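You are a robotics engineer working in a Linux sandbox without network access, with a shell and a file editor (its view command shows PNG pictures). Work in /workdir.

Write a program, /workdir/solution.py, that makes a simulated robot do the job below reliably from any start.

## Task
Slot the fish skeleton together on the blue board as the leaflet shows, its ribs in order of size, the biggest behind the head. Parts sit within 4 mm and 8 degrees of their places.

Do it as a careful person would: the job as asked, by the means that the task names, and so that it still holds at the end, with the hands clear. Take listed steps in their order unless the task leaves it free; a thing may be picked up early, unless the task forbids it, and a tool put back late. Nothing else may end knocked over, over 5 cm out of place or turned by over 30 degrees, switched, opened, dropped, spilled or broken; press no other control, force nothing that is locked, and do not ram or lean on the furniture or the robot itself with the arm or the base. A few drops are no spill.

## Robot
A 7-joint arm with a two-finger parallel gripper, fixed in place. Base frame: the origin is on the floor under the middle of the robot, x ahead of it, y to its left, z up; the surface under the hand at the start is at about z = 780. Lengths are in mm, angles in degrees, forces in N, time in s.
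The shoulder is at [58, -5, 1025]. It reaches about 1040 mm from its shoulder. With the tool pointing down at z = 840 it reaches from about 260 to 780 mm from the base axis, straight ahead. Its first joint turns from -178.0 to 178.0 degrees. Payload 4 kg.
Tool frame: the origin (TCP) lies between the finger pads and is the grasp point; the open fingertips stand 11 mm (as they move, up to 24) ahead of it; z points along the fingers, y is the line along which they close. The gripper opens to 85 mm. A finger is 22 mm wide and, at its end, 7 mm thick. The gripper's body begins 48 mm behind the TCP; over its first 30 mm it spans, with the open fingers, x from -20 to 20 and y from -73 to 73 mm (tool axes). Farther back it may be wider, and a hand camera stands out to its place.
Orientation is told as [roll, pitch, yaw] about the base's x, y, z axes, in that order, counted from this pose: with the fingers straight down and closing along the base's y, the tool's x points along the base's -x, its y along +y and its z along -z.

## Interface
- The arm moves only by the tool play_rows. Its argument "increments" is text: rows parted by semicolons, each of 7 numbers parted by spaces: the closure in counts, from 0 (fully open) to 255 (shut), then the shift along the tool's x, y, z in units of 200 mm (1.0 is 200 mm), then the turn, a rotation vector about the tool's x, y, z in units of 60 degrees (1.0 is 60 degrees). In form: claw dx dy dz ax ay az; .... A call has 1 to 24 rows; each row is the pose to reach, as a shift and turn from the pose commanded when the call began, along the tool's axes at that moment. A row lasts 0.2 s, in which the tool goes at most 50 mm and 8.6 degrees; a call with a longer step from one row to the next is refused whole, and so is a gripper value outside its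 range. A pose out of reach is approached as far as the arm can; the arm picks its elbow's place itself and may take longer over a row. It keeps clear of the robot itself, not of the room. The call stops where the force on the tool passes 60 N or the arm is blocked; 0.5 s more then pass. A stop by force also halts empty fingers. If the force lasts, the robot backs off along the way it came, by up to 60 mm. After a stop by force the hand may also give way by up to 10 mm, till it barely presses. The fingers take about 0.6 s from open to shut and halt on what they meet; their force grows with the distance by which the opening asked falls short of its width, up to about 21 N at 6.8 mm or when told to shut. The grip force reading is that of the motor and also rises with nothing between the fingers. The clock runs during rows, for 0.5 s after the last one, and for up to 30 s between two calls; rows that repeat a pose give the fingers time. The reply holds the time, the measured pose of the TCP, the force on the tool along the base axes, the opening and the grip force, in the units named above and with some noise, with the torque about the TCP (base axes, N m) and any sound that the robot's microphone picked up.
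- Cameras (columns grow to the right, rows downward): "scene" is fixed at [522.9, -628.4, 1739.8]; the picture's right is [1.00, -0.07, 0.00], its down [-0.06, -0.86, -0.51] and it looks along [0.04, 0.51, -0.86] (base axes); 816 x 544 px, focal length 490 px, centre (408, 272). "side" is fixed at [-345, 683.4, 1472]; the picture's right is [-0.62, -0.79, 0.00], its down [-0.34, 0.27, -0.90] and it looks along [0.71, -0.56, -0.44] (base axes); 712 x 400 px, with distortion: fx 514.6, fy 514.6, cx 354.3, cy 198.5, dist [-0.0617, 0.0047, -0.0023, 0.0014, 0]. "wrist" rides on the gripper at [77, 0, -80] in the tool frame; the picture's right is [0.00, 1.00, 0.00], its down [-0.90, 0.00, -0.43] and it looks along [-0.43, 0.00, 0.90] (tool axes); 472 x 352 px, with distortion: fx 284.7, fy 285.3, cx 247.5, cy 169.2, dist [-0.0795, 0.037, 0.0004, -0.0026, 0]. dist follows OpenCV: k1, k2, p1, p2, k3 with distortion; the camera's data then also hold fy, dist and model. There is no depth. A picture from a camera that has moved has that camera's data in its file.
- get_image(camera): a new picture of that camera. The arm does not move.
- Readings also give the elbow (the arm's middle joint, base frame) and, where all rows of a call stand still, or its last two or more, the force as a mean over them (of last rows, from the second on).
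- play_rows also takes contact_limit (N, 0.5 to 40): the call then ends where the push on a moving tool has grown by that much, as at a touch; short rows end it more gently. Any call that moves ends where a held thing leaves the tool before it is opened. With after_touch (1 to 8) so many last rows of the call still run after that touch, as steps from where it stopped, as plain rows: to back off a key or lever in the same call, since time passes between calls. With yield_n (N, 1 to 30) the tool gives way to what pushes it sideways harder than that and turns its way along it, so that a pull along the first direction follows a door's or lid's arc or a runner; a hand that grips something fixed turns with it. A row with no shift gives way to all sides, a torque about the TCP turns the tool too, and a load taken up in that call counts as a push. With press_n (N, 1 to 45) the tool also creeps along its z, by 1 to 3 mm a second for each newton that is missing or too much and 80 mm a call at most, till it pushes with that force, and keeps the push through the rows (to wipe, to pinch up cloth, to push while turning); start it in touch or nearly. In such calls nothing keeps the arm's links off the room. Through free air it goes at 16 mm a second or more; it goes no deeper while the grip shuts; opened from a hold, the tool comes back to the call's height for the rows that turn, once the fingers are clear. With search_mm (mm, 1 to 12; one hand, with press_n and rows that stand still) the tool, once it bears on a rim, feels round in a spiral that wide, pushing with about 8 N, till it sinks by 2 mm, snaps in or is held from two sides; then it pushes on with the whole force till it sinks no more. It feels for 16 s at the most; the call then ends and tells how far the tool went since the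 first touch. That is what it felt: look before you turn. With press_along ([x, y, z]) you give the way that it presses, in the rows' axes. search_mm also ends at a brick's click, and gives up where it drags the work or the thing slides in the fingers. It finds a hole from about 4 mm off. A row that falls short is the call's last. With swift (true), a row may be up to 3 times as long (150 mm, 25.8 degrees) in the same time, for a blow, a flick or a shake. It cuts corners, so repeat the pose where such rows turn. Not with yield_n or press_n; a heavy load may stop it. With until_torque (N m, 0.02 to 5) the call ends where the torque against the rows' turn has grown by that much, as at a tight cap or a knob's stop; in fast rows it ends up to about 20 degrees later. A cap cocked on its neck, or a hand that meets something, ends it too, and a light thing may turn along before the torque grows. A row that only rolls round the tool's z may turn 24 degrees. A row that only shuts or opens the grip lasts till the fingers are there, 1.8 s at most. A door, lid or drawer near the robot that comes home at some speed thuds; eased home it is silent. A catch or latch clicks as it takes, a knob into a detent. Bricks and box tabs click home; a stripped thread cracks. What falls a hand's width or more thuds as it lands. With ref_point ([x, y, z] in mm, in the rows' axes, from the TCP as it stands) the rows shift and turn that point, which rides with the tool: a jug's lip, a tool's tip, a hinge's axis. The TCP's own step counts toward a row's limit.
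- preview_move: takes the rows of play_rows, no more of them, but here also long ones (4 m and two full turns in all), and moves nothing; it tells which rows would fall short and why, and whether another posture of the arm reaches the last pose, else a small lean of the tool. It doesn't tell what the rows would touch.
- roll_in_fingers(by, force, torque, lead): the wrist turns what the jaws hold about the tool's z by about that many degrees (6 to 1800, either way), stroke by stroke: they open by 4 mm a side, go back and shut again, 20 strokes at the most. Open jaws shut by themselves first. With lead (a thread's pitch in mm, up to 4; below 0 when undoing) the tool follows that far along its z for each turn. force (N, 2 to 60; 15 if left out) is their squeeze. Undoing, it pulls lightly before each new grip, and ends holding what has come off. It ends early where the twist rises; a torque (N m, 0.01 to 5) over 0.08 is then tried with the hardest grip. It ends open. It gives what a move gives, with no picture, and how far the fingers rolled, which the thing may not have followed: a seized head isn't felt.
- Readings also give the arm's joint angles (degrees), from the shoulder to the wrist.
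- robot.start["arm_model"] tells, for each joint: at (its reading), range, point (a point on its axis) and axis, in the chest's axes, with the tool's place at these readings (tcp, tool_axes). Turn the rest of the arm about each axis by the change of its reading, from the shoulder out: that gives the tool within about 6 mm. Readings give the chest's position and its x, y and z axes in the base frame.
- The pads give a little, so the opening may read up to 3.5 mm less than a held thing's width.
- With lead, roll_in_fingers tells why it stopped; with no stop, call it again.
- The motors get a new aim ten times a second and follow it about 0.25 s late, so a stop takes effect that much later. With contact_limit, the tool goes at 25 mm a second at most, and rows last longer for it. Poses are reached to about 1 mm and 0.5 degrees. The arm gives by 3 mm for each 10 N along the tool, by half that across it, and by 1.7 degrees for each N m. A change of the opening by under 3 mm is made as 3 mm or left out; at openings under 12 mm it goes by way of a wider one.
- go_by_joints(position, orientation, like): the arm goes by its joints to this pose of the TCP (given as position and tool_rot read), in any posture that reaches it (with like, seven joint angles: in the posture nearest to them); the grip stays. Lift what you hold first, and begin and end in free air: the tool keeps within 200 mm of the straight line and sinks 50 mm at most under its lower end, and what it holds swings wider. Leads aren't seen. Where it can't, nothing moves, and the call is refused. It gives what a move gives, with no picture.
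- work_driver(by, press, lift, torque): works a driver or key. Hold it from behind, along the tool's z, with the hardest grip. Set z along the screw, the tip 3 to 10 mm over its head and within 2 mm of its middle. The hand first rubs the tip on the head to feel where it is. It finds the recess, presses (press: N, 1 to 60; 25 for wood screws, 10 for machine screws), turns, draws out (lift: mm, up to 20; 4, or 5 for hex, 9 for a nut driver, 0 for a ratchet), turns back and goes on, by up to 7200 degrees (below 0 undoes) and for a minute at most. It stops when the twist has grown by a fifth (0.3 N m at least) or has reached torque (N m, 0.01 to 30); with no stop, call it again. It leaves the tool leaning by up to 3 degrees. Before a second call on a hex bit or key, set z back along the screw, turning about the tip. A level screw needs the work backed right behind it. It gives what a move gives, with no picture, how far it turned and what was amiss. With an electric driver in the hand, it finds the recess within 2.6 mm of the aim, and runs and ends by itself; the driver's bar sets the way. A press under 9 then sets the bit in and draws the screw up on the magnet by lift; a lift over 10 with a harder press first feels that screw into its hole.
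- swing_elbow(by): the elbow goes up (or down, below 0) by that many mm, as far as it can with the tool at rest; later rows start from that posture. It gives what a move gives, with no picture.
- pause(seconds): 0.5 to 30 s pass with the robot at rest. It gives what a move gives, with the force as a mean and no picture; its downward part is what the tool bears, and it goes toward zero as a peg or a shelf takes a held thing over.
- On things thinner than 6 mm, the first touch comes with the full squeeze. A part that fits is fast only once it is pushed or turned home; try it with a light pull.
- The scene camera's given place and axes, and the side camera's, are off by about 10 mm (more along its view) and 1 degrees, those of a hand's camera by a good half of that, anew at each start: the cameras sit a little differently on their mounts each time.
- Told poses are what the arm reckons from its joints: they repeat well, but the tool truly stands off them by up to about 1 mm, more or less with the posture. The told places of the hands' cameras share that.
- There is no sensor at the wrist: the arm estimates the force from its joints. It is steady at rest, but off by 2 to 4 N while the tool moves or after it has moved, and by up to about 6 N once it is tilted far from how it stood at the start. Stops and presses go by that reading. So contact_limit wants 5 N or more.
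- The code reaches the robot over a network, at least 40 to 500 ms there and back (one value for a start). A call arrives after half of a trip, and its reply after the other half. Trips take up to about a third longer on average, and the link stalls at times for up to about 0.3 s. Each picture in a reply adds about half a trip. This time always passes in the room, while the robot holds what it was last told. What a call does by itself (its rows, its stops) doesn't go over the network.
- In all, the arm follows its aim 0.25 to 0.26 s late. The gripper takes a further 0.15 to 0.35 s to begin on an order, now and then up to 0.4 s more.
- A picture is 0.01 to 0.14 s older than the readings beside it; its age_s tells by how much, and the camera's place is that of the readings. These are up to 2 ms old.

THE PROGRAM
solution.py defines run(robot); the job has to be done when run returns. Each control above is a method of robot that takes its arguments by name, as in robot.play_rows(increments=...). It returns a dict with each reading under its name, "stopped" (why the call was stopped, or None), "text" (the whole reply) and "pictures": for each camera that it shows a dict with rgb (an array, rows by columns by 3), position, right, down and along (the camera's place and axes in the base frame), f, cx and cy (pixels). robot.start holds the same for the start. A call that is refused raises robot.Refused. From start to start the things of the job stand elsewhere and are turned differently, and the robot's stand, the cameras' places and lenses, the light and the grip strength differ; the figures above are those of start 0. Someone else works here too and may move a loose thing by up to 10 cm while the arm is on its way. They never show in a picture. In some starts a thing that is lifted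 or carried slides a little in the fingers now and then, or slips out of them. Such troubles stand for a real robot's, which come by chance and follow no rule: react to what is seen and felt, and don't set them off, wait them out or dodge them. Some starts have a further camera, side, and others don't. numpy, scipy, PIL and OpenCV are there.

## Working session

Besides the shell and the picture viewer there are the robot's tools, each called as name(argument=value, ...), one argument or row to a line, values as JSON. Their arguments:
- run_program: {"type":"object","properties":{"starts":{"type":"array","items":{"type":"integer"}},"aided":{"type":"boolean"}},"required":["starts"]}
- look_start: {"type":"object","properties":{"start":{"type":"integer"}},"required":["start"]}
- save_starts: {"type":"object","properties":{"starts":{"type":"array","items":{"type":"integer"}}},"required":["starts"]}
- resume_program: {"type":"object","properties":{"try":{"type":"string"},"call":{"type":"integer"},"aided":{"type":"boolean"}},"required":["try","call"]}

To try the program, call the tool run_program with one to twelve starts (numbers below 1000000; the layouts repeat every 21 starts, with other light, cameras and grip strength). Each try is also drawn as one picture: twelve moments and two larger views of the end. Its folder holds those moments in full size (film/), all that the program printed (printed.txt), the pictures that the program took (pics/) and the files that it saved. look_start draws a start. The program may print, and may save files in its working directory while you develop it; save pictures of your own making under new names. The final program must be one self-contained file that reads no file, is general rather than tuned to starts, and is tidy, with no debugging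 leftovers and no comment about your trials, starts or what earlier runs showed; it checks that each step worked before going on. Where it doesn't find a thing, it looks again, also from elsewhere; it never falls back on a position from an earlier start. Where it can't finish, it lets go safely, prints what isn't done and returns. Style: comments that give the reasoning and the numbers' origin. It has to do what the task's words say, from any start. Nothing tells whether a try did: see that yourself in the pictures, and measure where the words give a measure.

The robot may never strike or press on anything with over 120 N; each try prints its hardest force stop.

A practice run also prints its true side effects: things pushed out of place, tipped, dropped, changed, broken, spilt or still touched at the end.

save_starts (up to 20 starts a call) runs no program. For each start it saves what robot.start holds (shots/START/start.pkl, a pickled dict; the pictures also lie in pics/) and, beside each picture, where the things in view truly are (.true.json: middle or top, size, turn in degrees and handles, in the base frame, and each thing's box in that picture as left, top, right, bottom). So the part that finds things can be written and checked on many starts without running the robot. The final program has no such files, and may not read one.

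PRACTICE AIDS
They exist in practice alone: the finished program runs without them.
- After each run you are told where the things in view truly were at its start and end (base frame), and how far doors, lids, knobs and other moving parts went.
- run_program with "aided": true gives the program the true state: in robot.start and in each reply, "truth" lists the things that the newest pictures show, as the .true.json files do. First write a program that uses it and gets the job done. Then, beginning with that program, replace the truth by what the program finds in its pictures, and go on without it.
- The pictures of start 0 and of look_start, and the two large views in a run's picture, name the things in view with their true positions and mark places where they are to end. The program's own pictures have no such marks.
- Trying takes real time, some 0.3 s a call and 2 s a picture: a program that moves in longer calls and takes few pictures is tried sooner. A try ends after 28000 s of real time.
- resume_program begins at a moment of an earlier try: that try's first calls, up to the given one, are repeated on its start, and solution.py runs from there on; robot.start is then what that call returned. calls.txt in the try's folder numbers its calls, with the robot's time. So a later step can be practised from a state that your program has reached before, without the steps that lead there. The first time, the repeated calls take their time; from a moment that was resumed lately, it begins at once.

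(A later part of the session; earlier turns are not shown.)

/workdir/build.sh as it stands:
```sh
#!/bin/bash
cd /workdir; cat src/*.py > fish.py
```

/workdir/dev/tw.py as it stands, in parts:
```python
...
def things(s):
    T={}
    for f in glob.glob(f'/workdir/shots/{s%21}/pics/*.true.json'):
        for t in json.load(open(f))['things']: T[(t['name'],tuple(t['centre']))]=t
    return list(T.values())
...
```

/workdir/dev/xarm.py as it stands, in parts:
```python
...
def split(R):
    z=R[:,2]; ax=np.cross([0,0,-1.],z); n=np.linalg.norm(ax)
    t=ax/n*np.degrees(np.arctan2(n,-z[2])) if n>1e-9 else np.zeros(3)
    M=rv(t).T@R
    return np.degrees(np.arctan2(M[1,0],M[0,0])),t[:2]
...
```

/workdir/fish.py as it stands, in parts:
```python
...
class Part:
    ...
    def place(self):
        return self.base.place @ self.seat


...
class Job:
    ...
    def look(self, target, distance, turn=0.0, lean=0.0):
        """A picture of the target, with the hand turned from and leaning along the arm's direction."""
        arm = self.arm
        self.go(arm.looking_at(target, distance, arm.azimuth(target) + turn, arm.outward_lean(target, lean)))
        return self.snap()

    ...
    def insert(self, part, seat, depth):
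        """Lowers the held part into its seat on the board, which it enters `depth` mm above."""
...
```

```bash
cd /workdir && cat src/50_find.py src/60_job.py; cat dev/wrap.py dev/solution_dev.py
```

```text
# ---------------------------------------------------------------- finding things

class Part:
    """A plywood part. `seat` is its pose on `base`, or in the hand while it has no base."""

    def __init__(self, name, plate, base, seat):
        self.name, self.plate, self.base, self.seat = name, plate, None, seat
        self.put(base, seat)

    def put(self, base, seat):
        if self.base is not None:
            self.base.parts.remove(self)
        self.base, self.seat = base, seat
        if base is not None:
            base.parts.append(self)

    @property
    def place(self):
        return self.base.place @ self.seat


class Base:
    """The board, the strip or a block, with the parts that stand in it."""

    def __init__(self, name, plate, place):
        self.name, self.plate, self.place, self.parts = name, plate, place, []

    def bodies(self, place=None):
        place = self.place if place is None else place
        return [(self.plate, place)] + [(part.plate, place @ part.seat) for part in self.parts]


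def standing(x, y, yaw):
    return flat(x, y, -SLOT_DEPTH, yaw)


def new_block(count):
    block = Base("block of %d ribs" % count, block_plate(count), np.eye(4))
    Part("prop", PROP, block, standing(-45, 50, 90))
    Part("seaweed", WEED, block, standing(40, 50, 0))
    block.rib_seats = [standing(38 * (k - (count - 1) / 2), -32, 90) for k in range(count)]
    return block


def new_strip():
    strip = Base("strip", STRIP, np.eye(4))
    Part("backbone", SPINE, strip, standing(0, 0, 0))
    return strip


CELL = 5.0      # mm, of the map on which bases are searched


def rough_places(views, base, count):
    """Where a patch of the base's size and colour lies on the table, the likeliest first."""
    xs, ys = np.arange(-300, 1100, CELL), np.arange(-1000, 1000, CELL)
    ground = np.stack(np.meshgrid(xs, ys, [BASE_Z], indexing="ij"), -1).reshape(-1, 3)
    seen = np.array([view.colours_at(ground) for view in views])
    looks = np.maximum((seen != OTHER).sum(0), 1)

    def share(*colours):
        return (np.isin(seen, colours).sum(0) / looks).reshape(len(xs), len(ys)).astype(np.float32)

    own = share(base.plate.face)
    inner = own + 0.7 * share(*{part.plate.face for part in base.parts} - {base.plate.face}, -1)
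    inner += 0.7 * share(ORANGE) * (base.plate is not STRIP) * (base.plate.face == WOOD) - share(TABLE)
    outer = share(TABLE) - own
    half = base.plate.high[:2]
    size = int(length(half) / CELL) + 5
    offsets = np.stack(np.meshgrid(*[np.arange(-size, size + 1) * CELL] * 2, [0], indexing="ij"), -1)[:, :, 0]
    best, best_yaw = np.full(own.shape, -np.inf), np.zeros(own.shape)
    for yaw in np.arange(0, 180, 2.5):
        beyond = (np.abs(apply(flat(yaw=-yaw), offsets)[..., :2]) - half).max(2)
        patch, border = (beyond < 0).astype(np.float32), ((beyond > 3) & (beyond < 18)).astype(np.float32)
        score = (cv2.filter2D(inner, -1, patch / patch.sum(), borderType=cv2.BORDER_CONSTANT)
                 + cv2.filter2D(outer, -1, 0.5 * border / border.sum(), borderType=cv2.BORDER_CONSTANT))
        best_yaw[score > best], best = yaw, np.maximum(best, score)
    places = []
    while len(places) < count and best.max() > 0.7:     # a clear view of the base scores 1.3 to 1.5
        i, j = np.unravel_index(best.argmax(), best.shape)
        places.append(flat(xs[i], ys[j], BASE_Z, best_yaw[i, j]))
        best[np.hypot(*np.meshgrid(xs - xs[i], ys - ys[j], indexing="ij")) < 120] = -np.inf
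    return places


def slot_centres(view, board):
    """The board's slots as dark spots in its blue: (point on the board, pixel) for each in sight."""
    blue = (view.colours == BLUE).astype(np.uint8)
    if blue.sum() < 500:
        return []
    level = view.rgb[..., 2].astype(np.float32)
    top = ((blue > 0) & (level > 0.68 * np.median(level[blue > 0]))).astype(np.uint8)
    count, labels, stats, centres = cv2.connectedComponentsWithStats(1 - top)
    holes = np.array([centres[k] for k in range(1, count) if 25 < stats[k, cv2.CC_STAT_AREA] < 3000
                      and view.within(stats[k, :2], 1) and view.within(stats[k, :2] + stats[k, 2:4], 1)])
    pairs = []
    if len(holes):
        eye, rays = view.camera[:3, 3], view.rays(holes)
        on_board = apply(inverse(board), eye + rays * ((BASE_Z - eye[2]) / rays[:, 2:]))
        for slot in BOARD_SLOTS:
            away = length(on_board - slot)
            if away.min() < 40:     # the slots are 98 mm apart or more
                pairs.append((slot, holes[away.argmin()]))
    return pairs


def calibrate(views, board):
    """The wrist camera's true place on its mount and the board's pose, from views of the board.

    Turning the hand tells the two apart. Returns them and the share of the edges that fit.
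    """
    # The mount is off by about 6 mm and 0.6 degrees; the table's height is good to 2 mm.
    doubt = np.array([8, 8, 8, 1, 1, 1, 50, 50, 2, 20])

    def unpack(v):
        return pose(v[:3], v[3:6]), board @ flat(*v[6:10])

    pairs = [(view, slot, pixel) for view in views for slot, pixel in slot_centres(view, board)]
    if len(pairs) < 2 * len(views):
        return np.eye(4), board, 0.0

    def slot_misses(v):
        mount, place = unpack(v)
        return np.r_[np.ravel([view.project(apply(place, slot), view.told @ mount) - pixel
                               for view, slot, pixel in pairs]), 0.5 * v / doubt]

    values = least_squares(slot_misses, np.zeros(10), loss="soft_l1").x
    # Each told pose has its own error, of about 0.3 mm and 0.05 degrees.
    values = np.r_[values, np.zeros(6 * len(views))]
    doubt = np.r_[doubt, np.tile([0.3, 0.3, 0.3, 0.05, 0.05, 0.05], len(views))]

    def cameras(v):
        return [view.told @ unpack(v)[0] @ pose(e[:3], e[3:]) for view, e in zip(views, v[10:].reshape(-1, 6))]

    for window in (2.0, 1.2):
        place = unpack(values)[1]
        for view, camera in zip(views, cameras(values)):
            view.camera = camera
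        edges = [Edges(view, [(BOARD, place)], reach=window) for view in views]
        found = [e.peaks(np.zeros(len(e.points)), window) for e in edges]

        def edge_misses(v):
            motion = unpack(v)[1] @ inverse(place)
            return [e.moved(motion, camera) - at for e, camera, (at, _) in zip(edges, cameras(v), found)]

        weight = np.sqrt(np.concatenate([w for _, w in found]))
        values = least_squares(lambda v: np.r_[np.concatenate(edge_misses(v)) * weight, 0.5 * v / doubt],
                               values, loss="soft_l1", f_scale=0.5, max_nfev=10).x
    fits = [np.mean((np.abs(miss) < 0.7) & (w > 0)) if len(w) else 0.0
            for miss, (_, w) in zip(edge_misses(values), found)]
    return *unpack(values), min(fits)


def rib_costs(views, block):
    """For each slot of a block and each rib size: how many pixels would speak against it."""
    corners = [(x, y, z) for x in (-90, 90) for y in (-62, -2) for z in (0, 130)]
    seen, fixed, depths, colours = [], [], [], []
    for view in views:
        pixels = view.pixels_around(apply(block.place, corners), 2)
        eye, rays = view.camera[:3, 3], view.rays(pixels)
        seen.append(view.colours[pixels[:, 1], pixels[:, 0]])
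        fixed.append(cast(block.bodies() + view.hand, eye, rays))
        drawn = [[cast([(rib, block.place @ seat)], eye, rays) for rib in RIBS] for seat in block.rib_seats]
        depths.append(np.array([[d[0] for d in row] for row in drawn]))
        colours.append(np.array([[d[2] for d in row] for row in drawn]))
    seen, depths, colours = np.concatenate(seen), np.concatenate(depths, 2), np.concatenate(colours, 2)
    fixed_depth, _, fixed_colour = (np.concatenate(part) for part in zip(*fixed))
    counts = (seen != OTHER) & (fixed_colour != OTHER)
    slots, pixels = np.arange(len(block.rib_seats)), np.arange(len(seen))

    def against(sizes):
        depth = np.vstack([fixed_depth, depths[slots, sizes]])
        drawn = np.vstack([fixed_colour, colours[slots, sizes]])[depth.argmin(0), pixels]
        return np.sum(counts & (drawn != seen))

    # Ribs hide each other, so each slot is tried in turn with the best guess for the others.
    sizes, costs = np.full(len(slots), len(RIBS) - 1), np.zeros((len(slots), len(RIBS)))
    for slot in np.tile(slots, 3):
        costs[slot] = [against(np.where(slots == slot, size, sizes)) for size in range(len(RIBS))]
        sizes[slot] = costs[slot].argmin()
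    return costs - costs.min(1, keepdims=True)


# ---------------------------------------------------------------- the job

CLEAR_Z = BASE_Z + 170      # over the tallest rib, which stands 152 mm over the board when in place


class Job:
    def __init__(self, robot):
        self.robot, self.arm = robot, Arm(robot)
        self.mount = np.eye(4)
        self.held = None
        self.board = Base("board", BOARD, np.eye(4))
        self.strip, self.blocks = new_strip(), [new_block(5), new_block(4)]

    @property
    def bases(self):
        return [self.board, self.strip, *self.blocks]

    def snap(self):
        view = View(self.robot.get_image(camera="wrist")["pictures"]["wrist"], self.mount)
        view.tool = self.arm.tool
        view.hand = finger_bodies(view.tool, self.arm.width)
        if self.held is not None:
            view.hand.append((self.held.plate, view.tool @ self.held.seat))
        return view

    def go(self, goal, opening=None):
        """Travels with the fingers, or what they hold, clear of all that stands on the table."""
        hanging = TIP if self.held is None else apply(self.held.seat, self.held.plate.rim_points())[:, 2].max()
        self.arm.travel(goal, CLEAR_Z + hanging, opening)

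    def look(self, target, distance, turn=0.0, lean=0.0):
        """A picture of the target, with the hand turned from and leaning along the arm's direction."""
        arm = self.arm
        self.go(arm.looking_at(target, distance, arm.azimuth(target) + turn, arm.outward_lean(target, lean)))
        return self.snap()

    def overview(self, azimuth):
        target = apply(flat(*self.arm.shoulder[:2], yaw=azimuth), (580, 0, BASE_Z))
        return self.look(target, 500, lean=20)

    def around(self, base):
        return [body for other in self.bases if other is not base for body in other.bodies()]

    def track(self, base, view, doubt=3.0, others=None, place=None):
        """The base's pose in a view, given one good to `doubt` mm, and how well it fits."""
        place = base.place if place is None else place
        reach = 1.5 + doubt * view.focal[0] / (view.camera[2, 3] - BASE_Z)
        turn = np.degrees(doubt / base.plate.high[0]) / 2
        motion, quality = fit(view, base.bodies(place), self.around(base) if others is None else others,
                              place, (0, 1, 5), (doubt, doubt, turn), reach)
        return motion @ place, quality

    def survey(self):
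        """Sweeps the table until all four bases have been seen."""
        views = []
        for azimuth in (0, 36, -36, -72, 72):
            views.append(self.overview(azimuth))
            if len(views) >= 3:
                boards = rough_places(views, self.board, 1)
                strips = rough_places(views, self.strip, 1)
                blocks = rough_places(views, self.blocks[0], 2)
                if len(boards + strips + blocks) == 4:
                    self.board.place, self.strip.place = boards[0], strips[0]
                    return blocks
        raise Trouble("the board, the strip and two blocks weren't all found")

    def calibrate(self):
        centre = self.board.place[:3, 3]
        facing = wrap(2 * (yaw_of(self.board.place) + 90 - self.arm.azimuth(centre))) / 2
        views = [self.look(apply(self.board.place, (x, 0, 0)), distance, facing + turn, lean)
                 for x, distance, turn, lean in ((0, 340, 0, 22), (0, 320, 120, 0), (0, 300, 60, -12),
                                                 (0, 280, 0, 0), (0, 300, -60, 15), (0, 320, -120, 0))]
        mount, place, quality = calibrate(views, self.board.place)
        note("calibrated", mount[:3, 3], turn_of(mount), place[:3, 3], yaw_of(place), quality)
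        if quality < 0.6:
            raise Trouble("the board's edges didn't fit in all views")
        self.mount, self.board.place = mount, place

    def identify(self, candidates, place, view):
        """Which of the candidates lies at a rough place, and which way round."""
        tries = [(*self.track(base, view, 14, [], place @ flat(yaw=flip)), base)
                 for base in candidates for flip in (0, 180)]
        note("identify", [(t[2].name, round(t[1], 2)) for t in tries])
        place, quality, base = max(tries, key=lambda t: t[1])
        base.place = place
        return base

    def read_ribs(self, places):
        left, costs, seats = list(self.blocks), [], []
        for place in places:
            view = self.look(place[:3, 3] + [0, 0, 30], 300, lean=12)
            block = self.identify(left, place, view)
            left.remove(block)
            row = apply(block.place, (0, -32, 50))
            facing = wrap(2 * (yaw_of(block.place) + 90 - self.arm.azimuth(row))) / 2
            views = [view] + [self.look(row, 270, facing + turn) for turn in (-45, 45)]
            block.place = self.track(block, views[-1], 2, [])[0]
            costs.append(rib_costs(views, block))
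            seats += [(block, seat) for seat in block.rib_seats]
        costs = np.vstack(costs)
        note(costs)
        for slot, size in zip(*linear_sum_assignment(costs)):
            Part("rib %d" % (size + 1), RIBS[size], *seats[slot])

    def clearance(self, tool, opening, part):
        """How near the hand comes to anything but the part that it takes."""
        points = np.vstack([apply(other.place, other.plate.rim_points())
                            for base in self.bases for other in base.parts if other is not part])
        points = points[length(points[:, :2] - tool[:2, 3]) < 150]
        return min(plate.distance(apply(inverse(place @ plate.frame), points)).min(initial=99)
                   for plate, place in hand_bodies(tool, opening))

    def plan_grip(self, part, goal):
        """The tool's pose on the part, and the lean across the part needed to take it."""
        arm, plate = self.arm, part.plate
        # The pads' middle on the part, and how far the fingertips go beyond it.
        x, z, beyond = {SPINE: (RIB_X[3] + 13.5, SPINE_Z, 16), PROP: (0, 74, 15), WEED: (0, 60, 12)}.get(
            plate, (0, plate.high[1] - 10, min(10, plate.high[1] / 2 - 26.5)))
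        options = []
        for flip in (0, 180):
            for along in range(-20, 21, 2):
                grip = pose((x, 0, z), (0, along, 0)) @ flat(yaw=flip) @ DOWN @ pose((0, 0, beyond - TIP))
                if arm.overreach(raised(goal @ grip, 25 + plate.high[1] / 2 * (plate in RIBS))) > 0:
                    continue
                for across in sorted(np.arange(-16, 16.1, 0.5), key=abs):
                    lean = pose((x, 0, z), (across, 0, 0)) @ pose((-x, 0, -z))
                    tool = part.place @ lean @ grip
                    if arm.overreach(raised(tool, SLOT_DEPTH)) <= 0:
                        twist = max(abs(wrap(heading_and_lean(t)[0] - arm.azimuth(t[:3, 3])))
                                    for t in (tool, goal @ grip))
                        cost = abs(across) + abs(along) / (3 if plate is SPINE else 6) + twist / 100 + 99 * (twist > 160)
                        options.append((cost, along, across, grip, lean))
                        break
        if not options:
            raise Trouble("the %s or its place is out of reach" % part.name)
        best = None
        for cost, along, across, grip, lean in sorted(options, key=lambda o: o[0]):
            if best is not None and cost >= best[0]:
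                break
            opening = 16 + 30 * np.tan(np.radians(abs(across)))
            gap = self.clearance(part.place @ lean @ grip, opening, part)
            cost += 3 * max(5 - gap, 0)
            if best is None or cost < best[0]:
                best = cost, grip, lean, opening, (along, across, gap)
        note("grip", part.name, best[4])
        return best[1:4]

    def pick(self, part, goal):
        arm = self.arm
        grip, lean, opening = self.plan_grip(part, goal)
        self.go(part.place @ lean @ grip @ pose((0, 0, -50)), opening)
        view = self.snap()
        place, quality = self.track(part.base, view)
        note("pick look", (inverse(part.base.place) @ place)[:3, 3], quality)
        part.base.place = place
        tool = part.place @ lean @ grip
        arm.move(tool @ pose((0, 0, -32)))
        if not arm.feel(tool, 8, 8):
            raise Trouble("the fingers met something over the %s" % part.name)
        arm.grip(0)
        note("gripped", arm.width, arm.reply["wrist_force"])
        if abs(arm.width - PLY) > 2.5:
            raise Trouble("the fingers didn't get the %s" % part.name)
        error = inverse(tool) @ arm.tool
        # The pads square and centre the part; within its own plane it stays as it stood.
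        part.put(None, inverse(grip @ pose(error[:3, 3] * [1, 0, 1], turn_of(error) * [0, 1, 0])))
        self.held = part
        arm.move(raised(arm.aim, 24), step=6)

    def insert(self, part, seat, depth):
        """Lowers the held part into its seat on the board, which it enters `depth` mm above."""
        arm, board = self.arm, self.board
        grip = inverse(part.seat)
        self.go(raised(board.place @ seat @ grip, depth + 8))
        view = self.snap()
        place, quality = self.track(board, view)
        note("place look", (inverse(board.place) @ place)[:3, 3], quality)
        board.place = place
        if part.plate in RIBS:
            spine = next(p for p in board.parts if p.plate is SPINE)
            rest = [body for body in board.bodies() if body[0] is not SPINE]
            motion, quality = fit(view, [(SPINE, spine.place)], rest, board.place @ seat, (0, 1, 2, 5), (1.5, 1.5, 0.5, 0.3), 3)
            seat0 = seat
            seat = inverse(board.place) @ motion @ board.place @ seat
            note("spine look", (inverse(seat0) @ seat)[:3, 3], quality)
        goal = board.place @ seat @ grip
        arm.move(raised(goal, depth + 3))

        def short():
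            return (inverse(board.place @ seat) @ arm.tool @ part.seat)[:3, 3]

        note("hover", short())
        arm.feel(raised(goal, depth - 6), 1.5, 6)
        note("entered", short(), arm.reply["wrist_force"], bool(arm.reply["stopped"]))
        if short()[2] > depth - 3:
            arm.play([arm.aim] * 3, press_n=6, search_mm=3)
            note("searched", short(), arm.reply["wrist_force"], arm.reply["text"].split("\n")[0][:300])
        if short()[2] > 1:
            arm.feel(raised(goal, -2), 4, 8)
            note("pushed", short(), arm.reply["wrist_force"], bool(arm.reply["stopped"]))
        if short()[2] > 1:
            arm.play([arm.aim] * 6, press_n=10)
            note("pressed", short(), arm.reply["wrist_force"])
        if short()[2] > 2:
            raise Trouble("the %s didn't go home" % part.name)
        arm.grip(13.5)
        part.put(board, seat)
        self.held = None
        arm.move(arm.aim @ pose((0, 0, -36)), step=12)

    def steps(self):
        """The leaflet's steps in order: each part with its seat on the board and its depth."""
        parts = [part for base in self.bases for part in base.parts]
        # The board is the same both ways round; take the way in which the backbone lies ready.
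        if abs(wrap(yaw_of(self.board.place) - yaw_of(self.strip.place))) > 90:
            self.board.place = self.board.place @ flat(yaw=180)
        steps = []
        for plate, slots, yaw in ((PROP, BOARD_SLOTS[:2], 90), (WEED, BOARD_SLOTS[2:], 0)):
            pair = sorted((p for p in parts if p.plate is plate),
                          key=lambda p: apply(inverse(self.board.place), p.place[:3, 3])[0])
            steps += [(part, standing(*slot[:2], yaw), SLOT_DEPTH) for part, slot in zip(pair, slots)]
        spine = flat(z=FORK_Z - SLOT_DEPTH - NOTCH_Z)
        steps.append((next(p for p in parts if p.plate is SPINE), spine, 89 - FORK_Z + 24))
        for rib, x in zip(RIBS, RIB_X):
            half = rib.high[1] / 2
            steps.append((next(p for p in parts if p.plate is rib), spine @ flat(x, 0, SPINE_Z - half, 90), half + 14))
        return steps

    def run(self):
        self.arm.take_posture()
        note(self.arm.reply["joint angles"])
        places = self.survey()
        self.calibrate()
        self.identify([self.strip], self.strip.place, self.look(self.strip.place[:3, 3], 360, lean=28))
        self.read_ribs(places)
        for part, seat, depth in self.steps():
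            if part.plate is not SPINE and abs(wrap(yaw_of(self.board.place @ seat) - yaw_of(part.place))) > 90:
                seat = seat @ flat(yaw=180)
            self.pick(part, self.board.place @ seat)
            self.insert(part, seat, depth)
        self.arm.claw = 0
        self.look(self.board.place[:3, 3] + [0, 0, 80], 300)


def note(*items):
    pass


def run(robot):
    Job(robot).run()
import sys; sys.path.insert(0,'/workdir')
import numpy as np, time, pickle, types
np.set_printoptions(precision=2,suppress=True,linewidth=200)
fish=types.ModuleType('fish'); src=open('/workdir/fish.py').read(); exec(compile(src,'/workdir/fish.py','exec'),fish.__dict__); sys.modules['fish']=fish
class Spy:
    def __init__(s,r): s._r=r; s.start=r.start; s.Refused=r.Refused; s.n=0; s.t=0; s.log=[]; s.last=r.start
    def __getattr__(s,k):
        f=getattr(s._r,k)
        def g(**kw):
            o=f(**kw); s.n+=1; s.t=o.get('time_s',s.t)
            if 'position' in o: s.last=o
            s.log.append((s.n,k,kw,o))
            if 'sound' in o.get('text','') or 'heard' in o.get('text',''): print('[%d] SOUND'%s.n,[l for l in o['text'].split('\n') if 'sound' in l or 'heard' in l])
            return o
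        return g
def fmt(x):
    if isinstance(x,(float,np.floating)): return '%.2f'%x
    if isinstance(x,(tuple,list)): return '('+', '.join(fmt(v) for v in x)+')'
    return str(x)
def run(robot,main=None):
    spy=Spy(robot); t0=time.time()
    fish.note=lambda *a: print('[%d %.0fs]'%(spy.n,spy.t),*[fmt(x) for x in a],flush=True)
    try: (main or fish.run)(spy)
    finally:
        pickle.dump(spy.log,open('log.pkl','wb')); print('real time %.0f s, cpu %.0f s'%(time.time()-t0,time.process_time()))
import sys; sys.path.insert(0,'/workdir/dev')
from wrap import run
```

```bash
cd /workdir && ls runs/010_start2 runs/010_start2/pics runs/010_start2/film && cat runs/010_start2/printed.txt | head -80; cat dev/ov.py dev/tw.py dev/c1.py dev/geo.py mont.py
```

```text
runs/010_start2:
calls.txt
film
film.png
log.pkl
pics
printed.txt
solution.py

runs/010_start2/film:
00_0s.png
01_16s.png
02_28s.png
03_43s.png
04_57s.png
05_70s.png
06_76s.png
07_90s.png
08_102s.png
09_120s.png
10_135s.png
11_156s.png

runs/010_start2/pics:
000_scene.json
000_scene.png
000_side.json
000_side.png
000_wrist.json
000_wrist.png
005_wrist.json
005_wrist.png
008_wrist.json
008_wrist.png
011_wrist.json
011_wrist.png
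014_wrist.json
014_wrist.png
017_wrist.json
017_wrist.png
019_wrist.json
019_wrist.png
022_wrist.json
022_wrist.png
024_wrist.json
024_wrist.png
027_wrist.json
027_wrist.png
030_wrist.json
030_wrist.png
032_wrist.json
032_wrist.png
035_wrist.json
035_wrist.png
038_wrist.json
038_wrist.png
041_wrist.json
041_wrist.png
043_wrist.json
043_wrist.png
046_wrist.json
046_wrist.png
049_wrist.json
049_wrist.png
057_wrist.json
057_wrist.png
066_wrist.json
066_wrist.png
073_wrist.json
073_wrist.png
[2 10s] (-5.10, 23.50, 0.90, 57.60, -0.20, 98.70, 0.50)
[20 51s] calibrated [-4.69  2.69  2.49] [-0.22  0.61 -1.54] [682.03  -0.96 797.04] 90.81 1.00
[22 57s] identify ((strip, 0.79), (strip, 0.92))
[24 62s] identify ((block of 5 ribs, 0.54), (block of 5 ribs, 0.63), (block of 4 ribs, 0.57), (block of 4 ribs, 0.80))
[30 76s] identify ((block of 5 ribs, 0.47), (block of 5 ribs, 0.73))
[34 85s] [[ 636.  251.    0.  301.  491.  652.  791.  909. 1010.]
 [1414. 1114.  866.  625.  422.  239.   99.    0.   73.]
 [ 212.    0.  253.  431.  565.  687.  790.  883.  972.]
 [ 666.  457.  284.  112.    0.   85.  125.  151.  170.]
 [ 911.  692.  515.  318.  146.    0.  100.  152.  193.]
 [   0.  277.  447.  577.  693.  791.  872.  951. 1019.]
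 [1189.  978.  733.  516.  355.  240.  135.   62.    0.]
 [ 609.  367.   97.    0.  154.  239.  319.  394.  464.]
 [ 789.  610.  448.  307.  179.   50.    0.  117.  182.]]
[34 85s] grip prop (0, 0.00, 35.01)
[36 90s] pick look [1.22 0.71 0.  ] 0.81
[39 96s] gripped 5.90 (-2.50, 1.50, 0.50)
[42 102s] place look [-0.8   2.21  0.  ] 0.97
[43 104s] hover [-0.15  0.19 15.66]
[44 106s] entered [-0.05  0.29 14.16] (-2.60, 1.70, -1.40) True
[45 112s] searched [-0.77 -1.41  0.66] (-1.50, 2.10, -0.40) time_s: 111.9
[47 115s] grip prop (0, 0.00, 41.53)
[49 120s] pick look [ 0.95  0.83 -0.  ] 0.91
[52 125s] gripped 5.90 (-0.80, 1.50, 0.20)
[55 131s] place look [0.28 2.5  0.  ] 0.46
[56 133s] hover [-0.28  0.52 15.56]
[57 135s] entered [-0.39  0.32 13.76] (-2.00, 3.20, -0.70) True
[58 152s] searched [-2.33 -0.13 12.76] (0.10, 2.90, 5.30) time_s: 152.2
[59 154s] pushed [-2.35 -0.22 13.16] (-2.90, 1.30, -0.80) True
[60 156s] pressed [-1.92 -0.32 13.06] (-6.50, 1.80, 10.30)
real time 193 s, cpu 9 s
Traceback (most recent call last):
  File "/workdir/dev/wrap.py", line 23, in run
    try: (main or fish.run)(spy)
         ~~~~~~~~~~~~~~~~~~^^^^^
  File "/workdir/fish.py", line 1039, in run
    Job(robot).run()
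    ~~~~~~~~~~~~~~^^
  File "/workdir/fish.py", line 1029, in run
    self.insert(part, seat, depth)
    ~~~~~~~~~~~^^^^^^^^^^^^^^^^^^^
  File "/workdir/fish.py", line 994, in insert
    raise Trouble("the %s didn't go home" % part.name)
fish.Trouble: the prop didn't go home
from fish import *
def overlay(view,bodies,sc=3,others=(),col=(255,0,255)):
    im=cv2.resize(view.rgb,None,fx=sc,fy=sc,interpolation=cv2.INTER_CUBIC)
    e=Edges(view,bodies,others)
    for p in e.pixels: cv2.circle(im,tuple(np.round(((p+0.5)*sc-0.5)*16).astype(int)),12,col,-1,cv2.LINE_AA,4)
    return im
def quick(v,bodies,B,others=(),wins=(4,3,2,1.5)):
    for win in wins:
        e=Edges(v,[(p,B@m) for p,m in bodies],[(p,B@m) for p,m in others],reach=win); o,w=e.peaks(np.zeros(len(e.points)),win)
        mo=lambda y:B@flat(y[0],y[1],0,y[2])@inverse(B)
        y=least_squares(lambda y:(e.moved(mo(y))-o)*np.sqrt(w),np.zeros(3),loss='cauchy',f_scale=win/4).x; B=mo(y)@B
    return B
def planeview(v,m,ur,vr,s,outline=None):
    side=np.sign(apply(inverse(m),v.camera[:3,3])[1])*3
    U,V=np.meshgrid(np.arange(ur[0],ur[1],1/s),np.arange(vr[1],vr[0],-1/s))
    q=v.project(apply(m,np.dstack([U,U*0+side,V]))).astype(np.float32)
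    im=cv2.remap(v.rgb,q[...,0],q[...,1],cv2.INTER_CUBIC)
    if outline is not None:
        cv2.polylines(im,[np.round(np.c_[outline[:,0]-ur[0],vr[1]-outline[:,1]]*s*16).astype(np.int32)],True,(255,0,255),1,cv2.LINE_AA,4)
    return im
from fish import *
import json,glob,pickle
def things(s):
    T={}
    for f in glob.glob(f'/workdir/shots/{s%21}/pics/*.true.json'):
        for t in json.load(open(f))['things']: T[(t['name'],tuple(t['centre']))]=t
    return list(T.values())
def bases(s):
    T=things(s); out={}
    rib={int(t['size'][2]):t for t in T if t['name']=='fish rib'}
    for n,hs in ((5,(95,140,68,113,86)),(4,(122,77,131,104))):
        c=np.mean([rib[h]['centre'] for h in hs],0); yaw=rib[hs[0]]['yaw']
        out[n]=flat(c[0],c[1],798,yaw)@flat(0,32)
    t=[t for t in T if t['name']=='fish backbone'][0]
    out['strip']=flat(*t['centre'][:2],798,t['yaw'])@flat(4)
    b=[t for t in T if t['name']=='blue display board']
    if b: out['board']=flat(*b[0]['centre'][:2],798,b[0]['yaw'])
    return out
def bodies(s):
    B=bases(s); out=[]
    for n,hs in ((5,(95,140,68,113,86)),(4,(122,77,131,104))):
        out+=[(block_plate(n),B[n]),(PROP,B[n]@flat(-45,50,-13,90)),(WEED,B[n]@flat(40,50,-13))]
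        out+=[(RIBS[(140-h)//9],B[n]@flat(38*(k-(n-1)/2),-32,-13,90)) for k,h in enumerate(hs)]
    out+=[(STRIP,B['strip']),(SPINE,B['strip']@flat(z=-13))]
    if 'board' in B: out.append((BOARD,B['board']))
    return out
def start(s): return pickle.load(open(f'/workdir/shots/{s}/start.pkl','rb'))
STARTS=list(range(24))+[31,42,43,52]
import sys; sys.path.insert(0,'/workdir'); sys.path.insert(0,'/workdir/dev')
from ov import *
import pickle, geo
np.set_printoptions(precision=2,suppress=True,linewidth=200)
L=pickle.load(open('runs/010_start2/log.pkl','rb'))
pics=[(n,o['pictures']['wrist']) for n,k,kw,o in L if k=='get_image']
print([n for n,p in pics])
B=flat(682,0,798,90)
for sel in (range(3,9),range(0,9)):
    m,p,q=calibrate([View(pics[i][1]) for i in sel],B); print(m[:3,3],turn_of(m),p[:3,3],yaw_of(p),q)
for n,k,kw,o in L:
    if n in (44,45,58): print(n,[l[:400] for l in o['text'].split('\n') if not l.startswith(('pos','tool','wrist','mom','width','grip','joint','elbow','chest','time'))])
geo.save('pics/a.png',np.vstack([np.hstack([pics[i][1]['rgb'] for i in r]) for r in ((0,1,2,9),(-4,-3,-2,-1))]))
import numpy as np, cv2, pickle
def proj(c,P):
    d=np.asarray(P,float)-c['position']; z=d@c['along']; x=d@c['right']/z; y=d@c['down']/z
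    if 'dist' in c:
        k1,k2,p1,p2,k3=c['dist']; r2=x*x+y*y; g=1+r2*(k1+r2*(k2+r2*k3))
        x,y=x*g+2*p1*x*y+p2*(r2+2*x*x),y*g+p1*(r2+2*y*y)+2*p2*x*y
    return np.stack([c['f']*x+c['cx'],c.get('fy',c['f'])*y+c['cy']],-1)
def rect(c,o,u,v,ur,vr,s):
    U,V=np.meshgrid(np.arange(ur[0],ur[1],1/s),np.arange(vr[1],vr[0],-1/s))
    q=proj(c,np.asarray(o)+U[...,None]*np.asarray(u)+V[...,None]*np.asarray(v)).astype(np.float32)
    return cv2.remap(c['rgb'],q[...,0],q[...,1],cv2.INTER_CUBIC)
def grid(im,ur,vr,s,step=10):
    im=im.copy(); ov=im.copy()
    for u in range(int(np.ceil(ur[0]/step))*step,int(ur[1]),step):
        x=int(round((u-ur[0])*s)); cv2.line(ov,(x,0),(x,im.shape[0]),(255,255,255),1); cv2.putText(im,str(u),(x+2,12),0,0.4,(255,0,255),1)
    for v in range(int(np.ceil(vr[0]/step))*step,int(vr[1]),step):
        y=int(round((vr[1]-v)*s)); cv2.line(ov,(0,y),(im.shape[1],y),(255,255,255),1); cv2.putText(im,str(v),(2,y-2),0,0.4,(255,0,255),1)
    return cv2.addWeighted(im,0.75,ov,0.25,0)
def save(f,im): cv2.imwrite(f,im[...,::-1])
import sys
from PIL import Image
out=sys.argv[1]; cols=int(sys.argv[2]); sc=float(sys.argv[3]); fs=sys.argv[4:]
ims=[Image.open(f).convert('RGB') for f in fs]
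ims=[i.resize((int(i.width*sc),int(i.height*sc)),Image.LANCZOS) for i in ims]
w=max(i.width for i in ims);h=max(i.height for i in ims)
m=Image.new('RGB',(w*cols,h*((len(ims)+cols-1)//cols)))
for k,i in enumerate(ims): m.paste(i,((k%cols)*w,(k//cols)*h))
m.save(out)
```

View /workdir/start0/pics/000_scene.png

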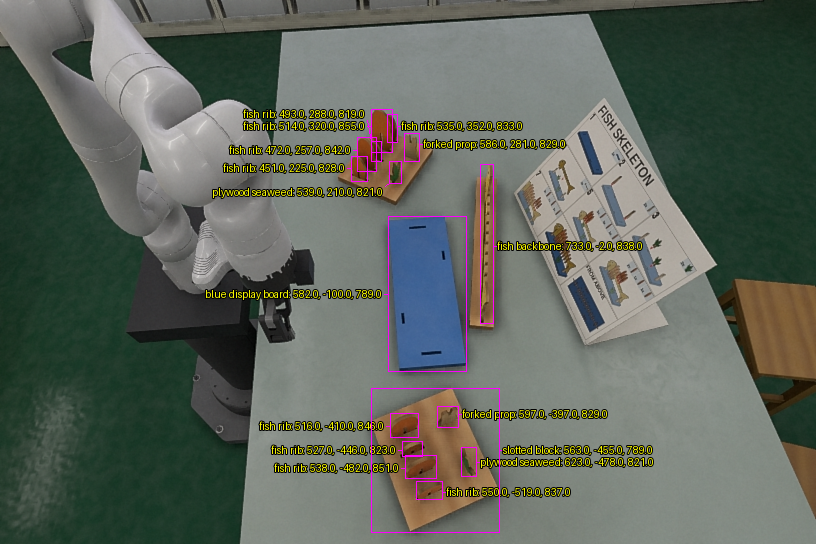

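```bash
cd /workdir && python3 mont.py pics/a.png 4 0.85 runs/010_start2/pics/0{05,08,11,14,17,19,22,24,27,30,32,35,38,41,43,46,49,57,66,73}_wrist.png; cat runs/010_start2/calls.txt | head -70 | cut -c1-110
```

```text
1 1.3 s play_rows
2 9.7 s go_by_joints
3 11.9 s play_rows
4 12.2 s get_image
5 15.7 s play_rows
6 16.1 s get_image
7 21.2 s play_rows
8 21.5 s get_image
9 28.5 s play_rows
10 28.8 s get_image
11 34.6 s play_rows
12 34.9 s get_image
13 38.5 s play_rows
14 38.8 s get_image
15 42.5 s play_rows
16 42.8 s get_image
17 46.6 s play_rows
18 46.9 s get_image
19 50.7 s play_rows
20 51.0 s get_image
21 57.3 s play_rows
22 57.6 s get_image
23 61.8 s play_rows
24 62.1 s get_image
25 65.2 s play_rows
26 65.5 s get_image
27 70.3 s play_rows
28 70.6 s get_image
29 76.4 s play_rows
30 76.7 s get_image
31 80.3 s play_rows
32 80.6 s get_image
33 85.2 s play_rows
34 85.5 s get_image
35 90.4 s play_rows
36 90.7 s get_image
37 92.3 s play_rows
38 94.3 s play_rows
39 95.9 s play_rows
40 97.9 s play_rows
41 102.1 s play_rows
42 102.4 s get_image
43 103.9 s play_rows
44 105.7 s play_rows
45 111.9 s play_rows
46 113.5 s play_rows
47 115.2 s play_rows
48 119.7 s play_rows
49 120.0 s get_image
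50 121.5 s play_rows
51 123.5 s play_rows
52 125.1 s play_rows
53 127.1 s play_rows
54 131.2 s play_rows
55 131.4 s get_image
56 132.8 s play_rows
57 134.8 s play_rows
58 152.2 s play_rows
59 153.6 s play_rows
60 155.6 s play_rows
```

View /workdir/pics/a.png

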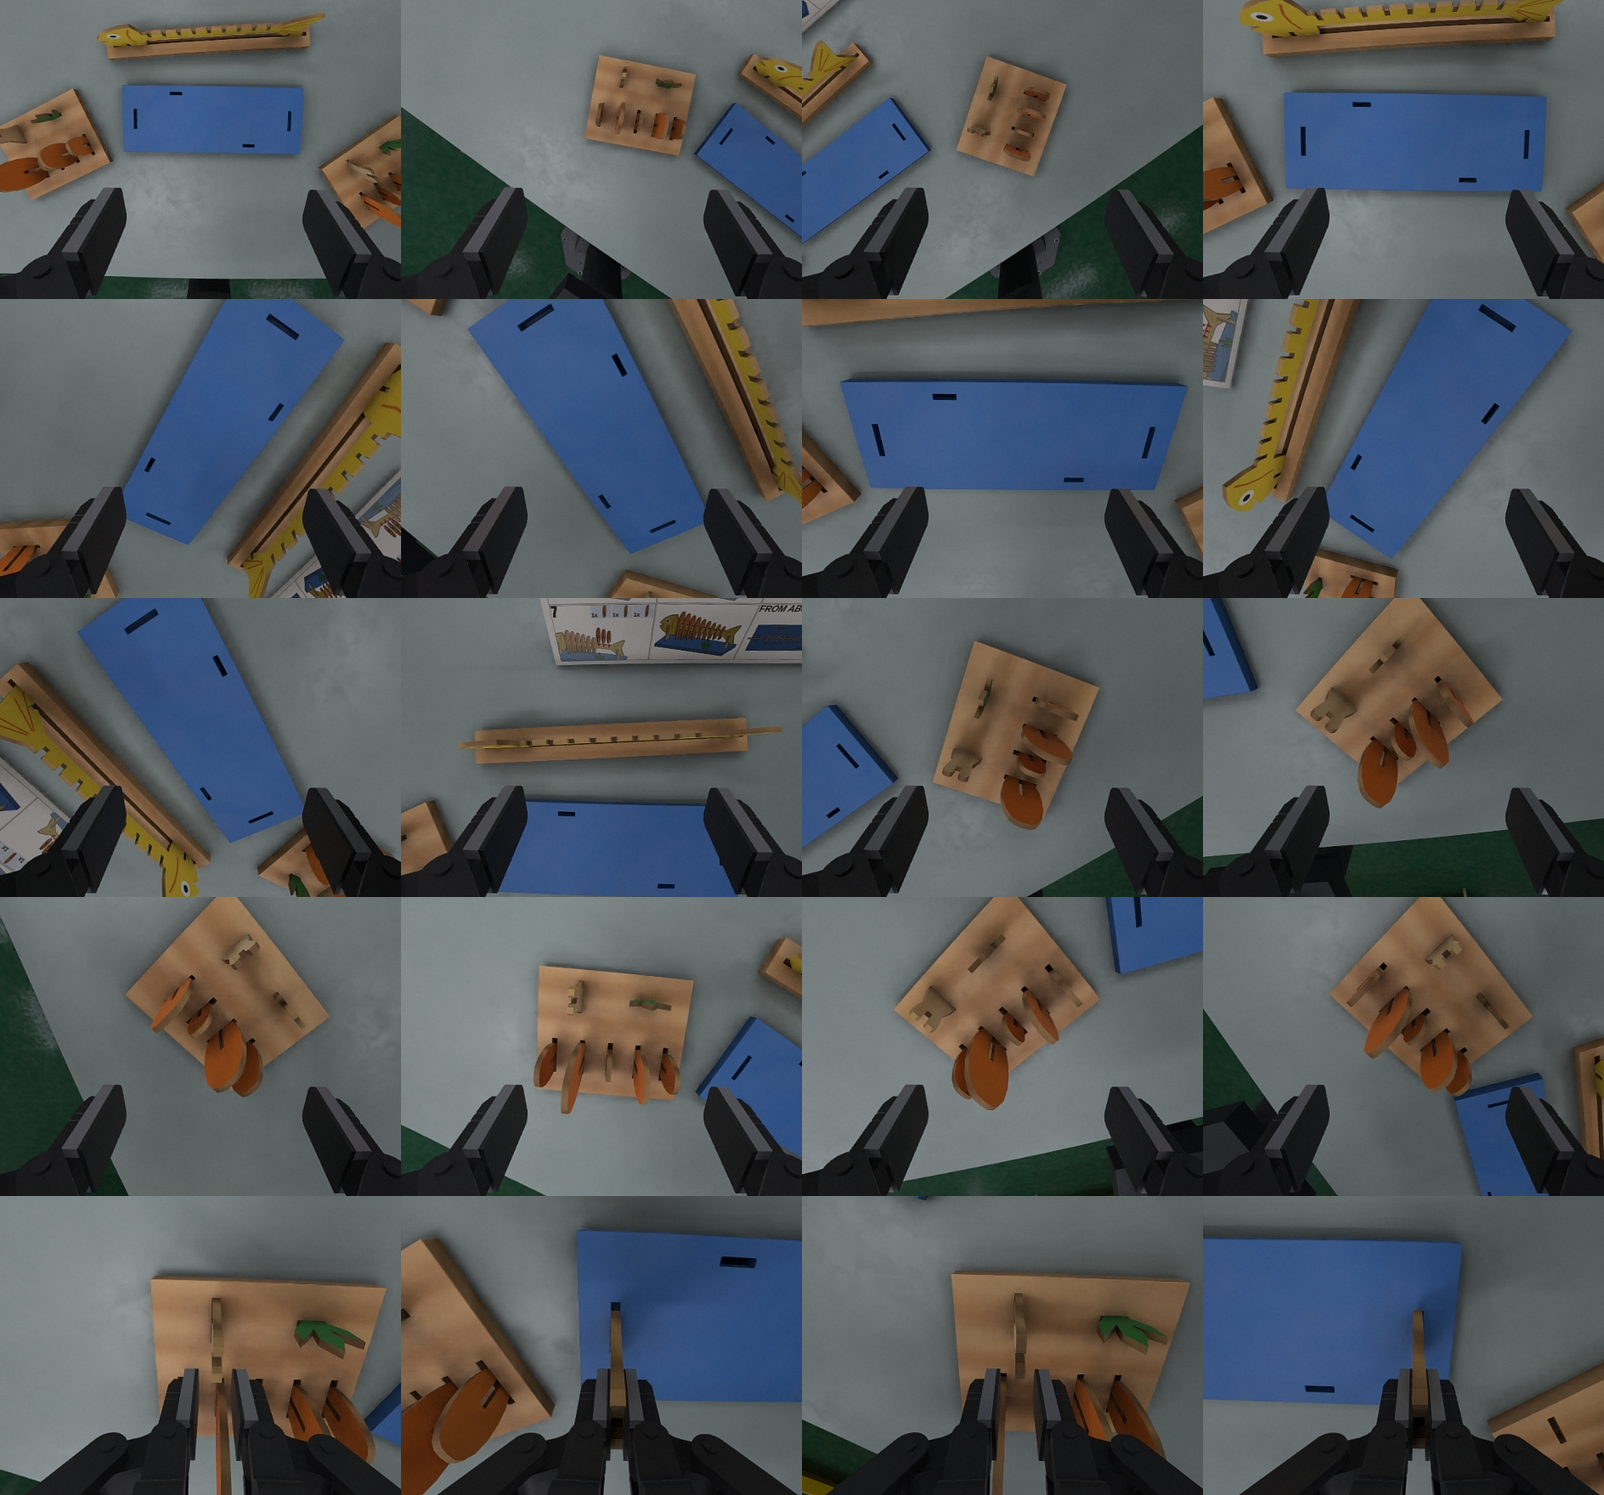

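```bash
cd /workdir && python3 - <<'E'
import re
p='src/60_job.py'; s=open(p).read()
s=s.replace("""                 for x, distance, turn, lean in ((0, 340, 0, 22), (0, 320, 120, 0), (0, 300, 60, -12),
                                                 (0, 280, 0, 0), (0, 300, -60, 15), (0, 320, -120, 0))]""",
"""                 for x, distance, turn, lean in ((-140, 260, -120, 0), (140, 260, -120, 0), (140, 250, 0, 0),
                                                 (0, 340, 0, 22), (-140, 250, 0, 0), (-140, 260, 120, 0),
                                                 (140, 260, 120, 0))]""")
s=s.replace("self.look(self.strip.place[:3, 3], 360, lean=28))","self.look(self.strip.place[:3, 3], 400, lean=48))")
open(p,'w').write(s)
p='src/50_find.py'; s=open(p).read()
s=s.replace("""the table's height is good to 2 mm.
    doubt = np.array([8, 8, 8, 1, 1, 1, 50, 50, 2, 20])""","""the table's height is good to 0.5 mm.
    doubt = np.array([8, 8, 8, 1, 1, 1, 50, 50, 0.3, 20])""")
s=s.replace("if len(pairs) < 2 * len(views):","if len(pairs) < 1.5 * len(views):")
open(p,'w').write(s)
E
cat > dev/wrap.py <<'E'
import sys; sys.path.insert(0,'/workdir')
import numpy as np, time, pickle, types
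np.set_printoptions(precision=2,suppress=True,linewidth=200)
fish=types.ModuleType('fish'); src=open('/workdir/fish.py').read(); exec(compile(src,'/workdir/fish.py','exec'),fish.__dict__); sys.modules['fish']=fish
STD=('position','tool_rot','wrist_force','moment','width','gripper_force','joint angles','elbow','chest','time_s')
class Spy:
    def __init__(s,r): s._r=r; s.start=r.start; s.Refused=r.Refused; s.n=0; s.t=0; s.log=[]; s.last=r.start; s.things={}
    def watch(s,o):
        for t in o.get('truth') or []:
            if t['name'] in ('blue display board','slotted block','slotted strip','leaflet') or 'leaflet' in t['name']:
                c=np.array(t['centre']); old=s.things.setdefault(t['name'],[])
                k=min(range(len(old)),key=lambda i:np.linalg.norm(old[i][0]-c),default=None)
                if k is None or np.linalg.norm(old[k][0]-c)>150: old.append((c,t.get('yaw'))); print('   TRUTH',t['name'],c,t.get('yaw'))
                elif np.linalg.norm(old[k][0]-c)>1.5 or abs((old[k][1] or 0)-(t.get('yaw') or 0))>1: print('   TRUTH MOVED',t['name'],old[k],'->',c,t.get('yaw')); old[k]=(c,t.get('yaw'))
    def __getattr__(s,k):
        f=getattr(s._r,k)
        def g(**kw):
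            o=f(**kw); s.n+=1; s.t=o.get('time_s',s.t)
            if 'position' in o: s.last=o
            s.log.append((s.n,k,kw,o))
            if k=='get_image': s.watch(o)
            else:
                extra=[l[:260] for l in o.get('text','').split('\n') if l.strip() and not l.startswith(STD)]
                if extra: print('   [%d] TEXT'%s.n,extra,flush=True)
            return o
        return g
def fmt(x):
    if isinstance(x,(float,np.floating)): return '%.2f'%x
    if isinstance(x,(tuple,list)): return '('+', '.join(fmt(v) for v in x)+')'
    return str(x)
def run(robot,main=None):
    spy=Spy(robot); t0=time.time()
    fish.note=lambda *a: print('[%d %.0fs]'%(spy.n,spy.t),*[fmt(x) for x in a],flush=True)
    fish.SPY=spy
    try: (main or fish.run)(spy)
    finally:
        pickle.dump(spy.log,open('log.pkl','wb')); print('real time %.0f s, cpu %.0f s'%(time.time()-t0,time.process_time()))
E
./build.sh; python3 - <<'E'
import pickle,json
L=pickle.load(open('/workdir/runs/010_start2/log.pkl','rb'))
for n,k,kw,o in L:
    if n in (42,43): 
        print(n,k,list(o.keys())); 
        for t in o.get('truth',[]): print(t)
E
```

```text
42 get_image ['stopped', 'text', 'taken', 'truth', 'pictures']
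{'name': 'fish backbone', 'centre': [843.0, 16.0, 838.0], 'size': [397.0, 6.0, 106.0], 'yaw': -86.0, 'tilt': 0, 'foot_top_z': [785.0, 891.0]}
{'name': 'fish rib', 'centre': [560.0, 394.0, 833.0], 'size': [6.0, 43.0, 95.0], 'yaw': -64.0, 'tilt': 0, 'foot_top_z': [785.0, 880.0]}
{'name': 'fish rib', 'centre': [577.0, 360.0, 855.0], 'size': [6.0, 58.0, 140.0], 'yaw': -64.0, 'tilt': 0, 'foot_top_z': [785.0, 925.0]}
{'name': 'fish rib', 'centre': [594.0, 326.0, 819.0], 'size': [6.0, 34.0, 68.0], 'yaw': -64.0, 'tilt': 0, 'foot_top_z': [785.0, 853.0]}
{'name': 'fish rib', 'centre': [611.0, 292.0, 842.0], 'size': [6.0, 49.0, 113.0], 'yaw': -64.0, 'tilt': 0, 'foot_top_z': [785.0, 898.0]}
{'name': 'fish rib', 'centre': [628.0, 258.0, 828.0], 'size': [6.0, 40.0, 86.0], 'yaw': -64.0, 'tilt': 0, 'foot_top_z': [785.0, 871.0]}
{'name': 'forked prop', 'centre': [679.0, 158.0, 850.0], 'size': [6.0, 40.0, 89.0], 'yaw': -89.0, 'tilt': 0, 'foot_top_z': [805.0, 894.0]}
{'name': 'plywood seaweed', 'centre': [685.0, 327.0, 821.0], 'size': [48.0, 6.0, 72.0], 'yaw': -64.0, 'tilt': 0, 'foot_top_z': [785.0, 857.0]}
{'name': 'fish rib', 'centre': [513.0, -337.0, 846.0], 'size': [6.0, 52.0, 122.0], 'yaw': -54.0, 'tilt': 0, 'foot_top_z': [785.0, 907.0]}
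{'name': 'fish rib', 'centre': [535.0, -368.0, 823.0], 'size': [6.0, 37.0, 77.0], 'yaw': -54.0, 'tilt': 0, 'foot_top_z': [785.0, 862.0]}
{'name': 'fish rib', 'centre': [557.0, -399.0, 851.0], 'size': [6.0, 55.0, 131.0], 'yaw': -54.0, 'tilt': 0, 'foot_top_z': [785.0, 916.0]}
{'name': 'fish rib', 'centre': [579.0, -429.0, 837.0], 'size': [6.0, 46.0, 104.0], 'yaw': -54.0, 'tilt': 0, 'foot_top_z': [785.0, 889.0]}
{'name': 'forked prop', 'centre': [586.0, -299.0, 829.0], 'size': [6.0, 40.0, 89.0], 'yaw': -54.0, 'tilt': 0, 'foot_top_z': [785.0, 874.0]}
{'name': 'plywood seaweed', 'centre': [636.0, -368.0, 821.0], 'size': [48.0, 6.0, 72.0], 'yaw': -54.0, 'tilt': 0, 'foot_top_z': [785.0, 857.0]}
{'name': 'blue display board', 'centre': [682.0, 0.0, 789.0], 'size': [370.0, 136.0, 18.0], 'yaw': -90.0, 'tilt': 0, 'foot_top_z': [780.0, 798.0]}
{'name': 'slotted block', 'centre': [623.0, 341.0, 789.0], 'size': [200.0, 170.0, 18.0], 'yaw': -64.0, 'tilt': 0, 'foot_top_z': [780.0, 798.0]}
43 play_rows ['stopped', 'text', 'time_s', 'position', 'tool_rot', 'wrist_force', 'moment', 'width', 'gripper_force', 'joint angles', 'elbow', "joints allow a turn about the tool's z of", 'chest position', 'chest axes', 'truth', 'pictures']
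{'name': 'fish backbone', 'centre': [843.0, 16.0, 838.0], 'size': [397.0, 6.0, 106.0], 'yaw': -86.0, 'tilt': 0, 'foot_top_z': [785.0, 891.0]}
{'name': 'fish rib', 'centre': [560.0, 394.0, 833.0], 'size': [6.0, 43.0, 95.0], 'yaw': -64.0, 'tilt': 0, 'foot_top_z': [785.0, 880.0]}
{'name': 'fish rib', 'centre': [577.0, 360.0, 855.0], 'size': [6.0, 58.0, 140.0], 'yaw': -64.0, 'tilt': 0, 'foot_top_z': [785.0, 925.0]}
{'name': 'fish rib', 'centre': [594.0, 326.0, 819.0], 'size': [6.0, 34.0, 68.0], 'yaw': -64.0, 'tilt': 0, 'foot_top_z': [785.0, 853.0]}
{'name': 'fish rib', 'centre': [611.0, 292.0, 842.0], 'size': [6.0, 49.0, 113.0], 'yaw': -64.0, 'tilt': 0, 'foot_top_z': [785.0, 898.0]}
{'name': 'fish rib', 'centre': [628.0, 258.0, 828.0], 'size': [6.0, 40.0, 86.0], 'yaw': -64.0, 'tilt': 0, 'foot_top_z': [785.0, 871.0]}
{'name': 'forked prop', 'centre': [681.0, 159.0, 844.0], 'size': [6.0, 40.0, 89.0], 'yaw': -89.0, 'tilt': 0, 'foot_top_z': [800.0, 889.0]}
{'name': 'plywood seaweed', 'centre': [685.0, 327.0, 821.0], 'size': [48.0, 6.0, 72.0], 'yaw': -64.0, 'tilt': 0, 'foot_top_z': [785.0, 857.0]}
{'name': 'fish rib', 'centre': [513.0, -337.0, 846.0], 'size': [6.0, 52.0, 122.0], 'yaw': -54.0, 'tilt': 0, 'foot_top_z': [785.0, 907.0]}
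{'name': 'fish rib', 'centre': [535.0, -368.0, 823.0], 'size': [6.0, 37.0, 77.0], 'yaw': -54.0, 'tilt': 0, 'foot_top_z': [785.0, 862.0]}
{'name': 'fish rib', 'centre': [557.0, -399.0, 851.0], 'size': [6.0, 55.0, 131.0], 'yaw': -54.0, 'tilt': 0, 'foot_top_z': [785.0, 916.0]}
{'name': 'fish rib', 'centre': [579.0, -429.0, 837.0], 'size': [6.0, 46.0, 104.0], 'yaw': -54.0, 'tilt': 0, 'foot_top_z': [785.0, 889.0]}
{'name': 'forked prop', 'centre': [586.0, -299.0, 829.0], 'size': [6.0, 40.0, 89.0], 'yaw': -54.0, 'tilt': 0, 'foot_top_z': [785.0, 874.0]}
{'name': 'plywood seaweed', 'centre': [636.0, -368.0, 821.0], 'size': [48.0, 6.0, 72.0], 'yaw': -54.0, 'tilt': 0, 'foot_top_z': [785.0, 857.0]}
{'name': 'blue display board', 'centre': [682.0, 0.0, 789.0], 'size': [370.0, 136.0, 18.0], 'yaw': -90.0, 'tilt': 0, 'foot_top_z': [780.0, 798.0]}
{'name': 'slotted block', 'centre': [623.0, 341.0, 789.0], 'size': [200.0, 170.0, 18.0], 'yaw': -64.0, 'tilt': 0, 'foot_top_z': [780.0, 798.0]}
```

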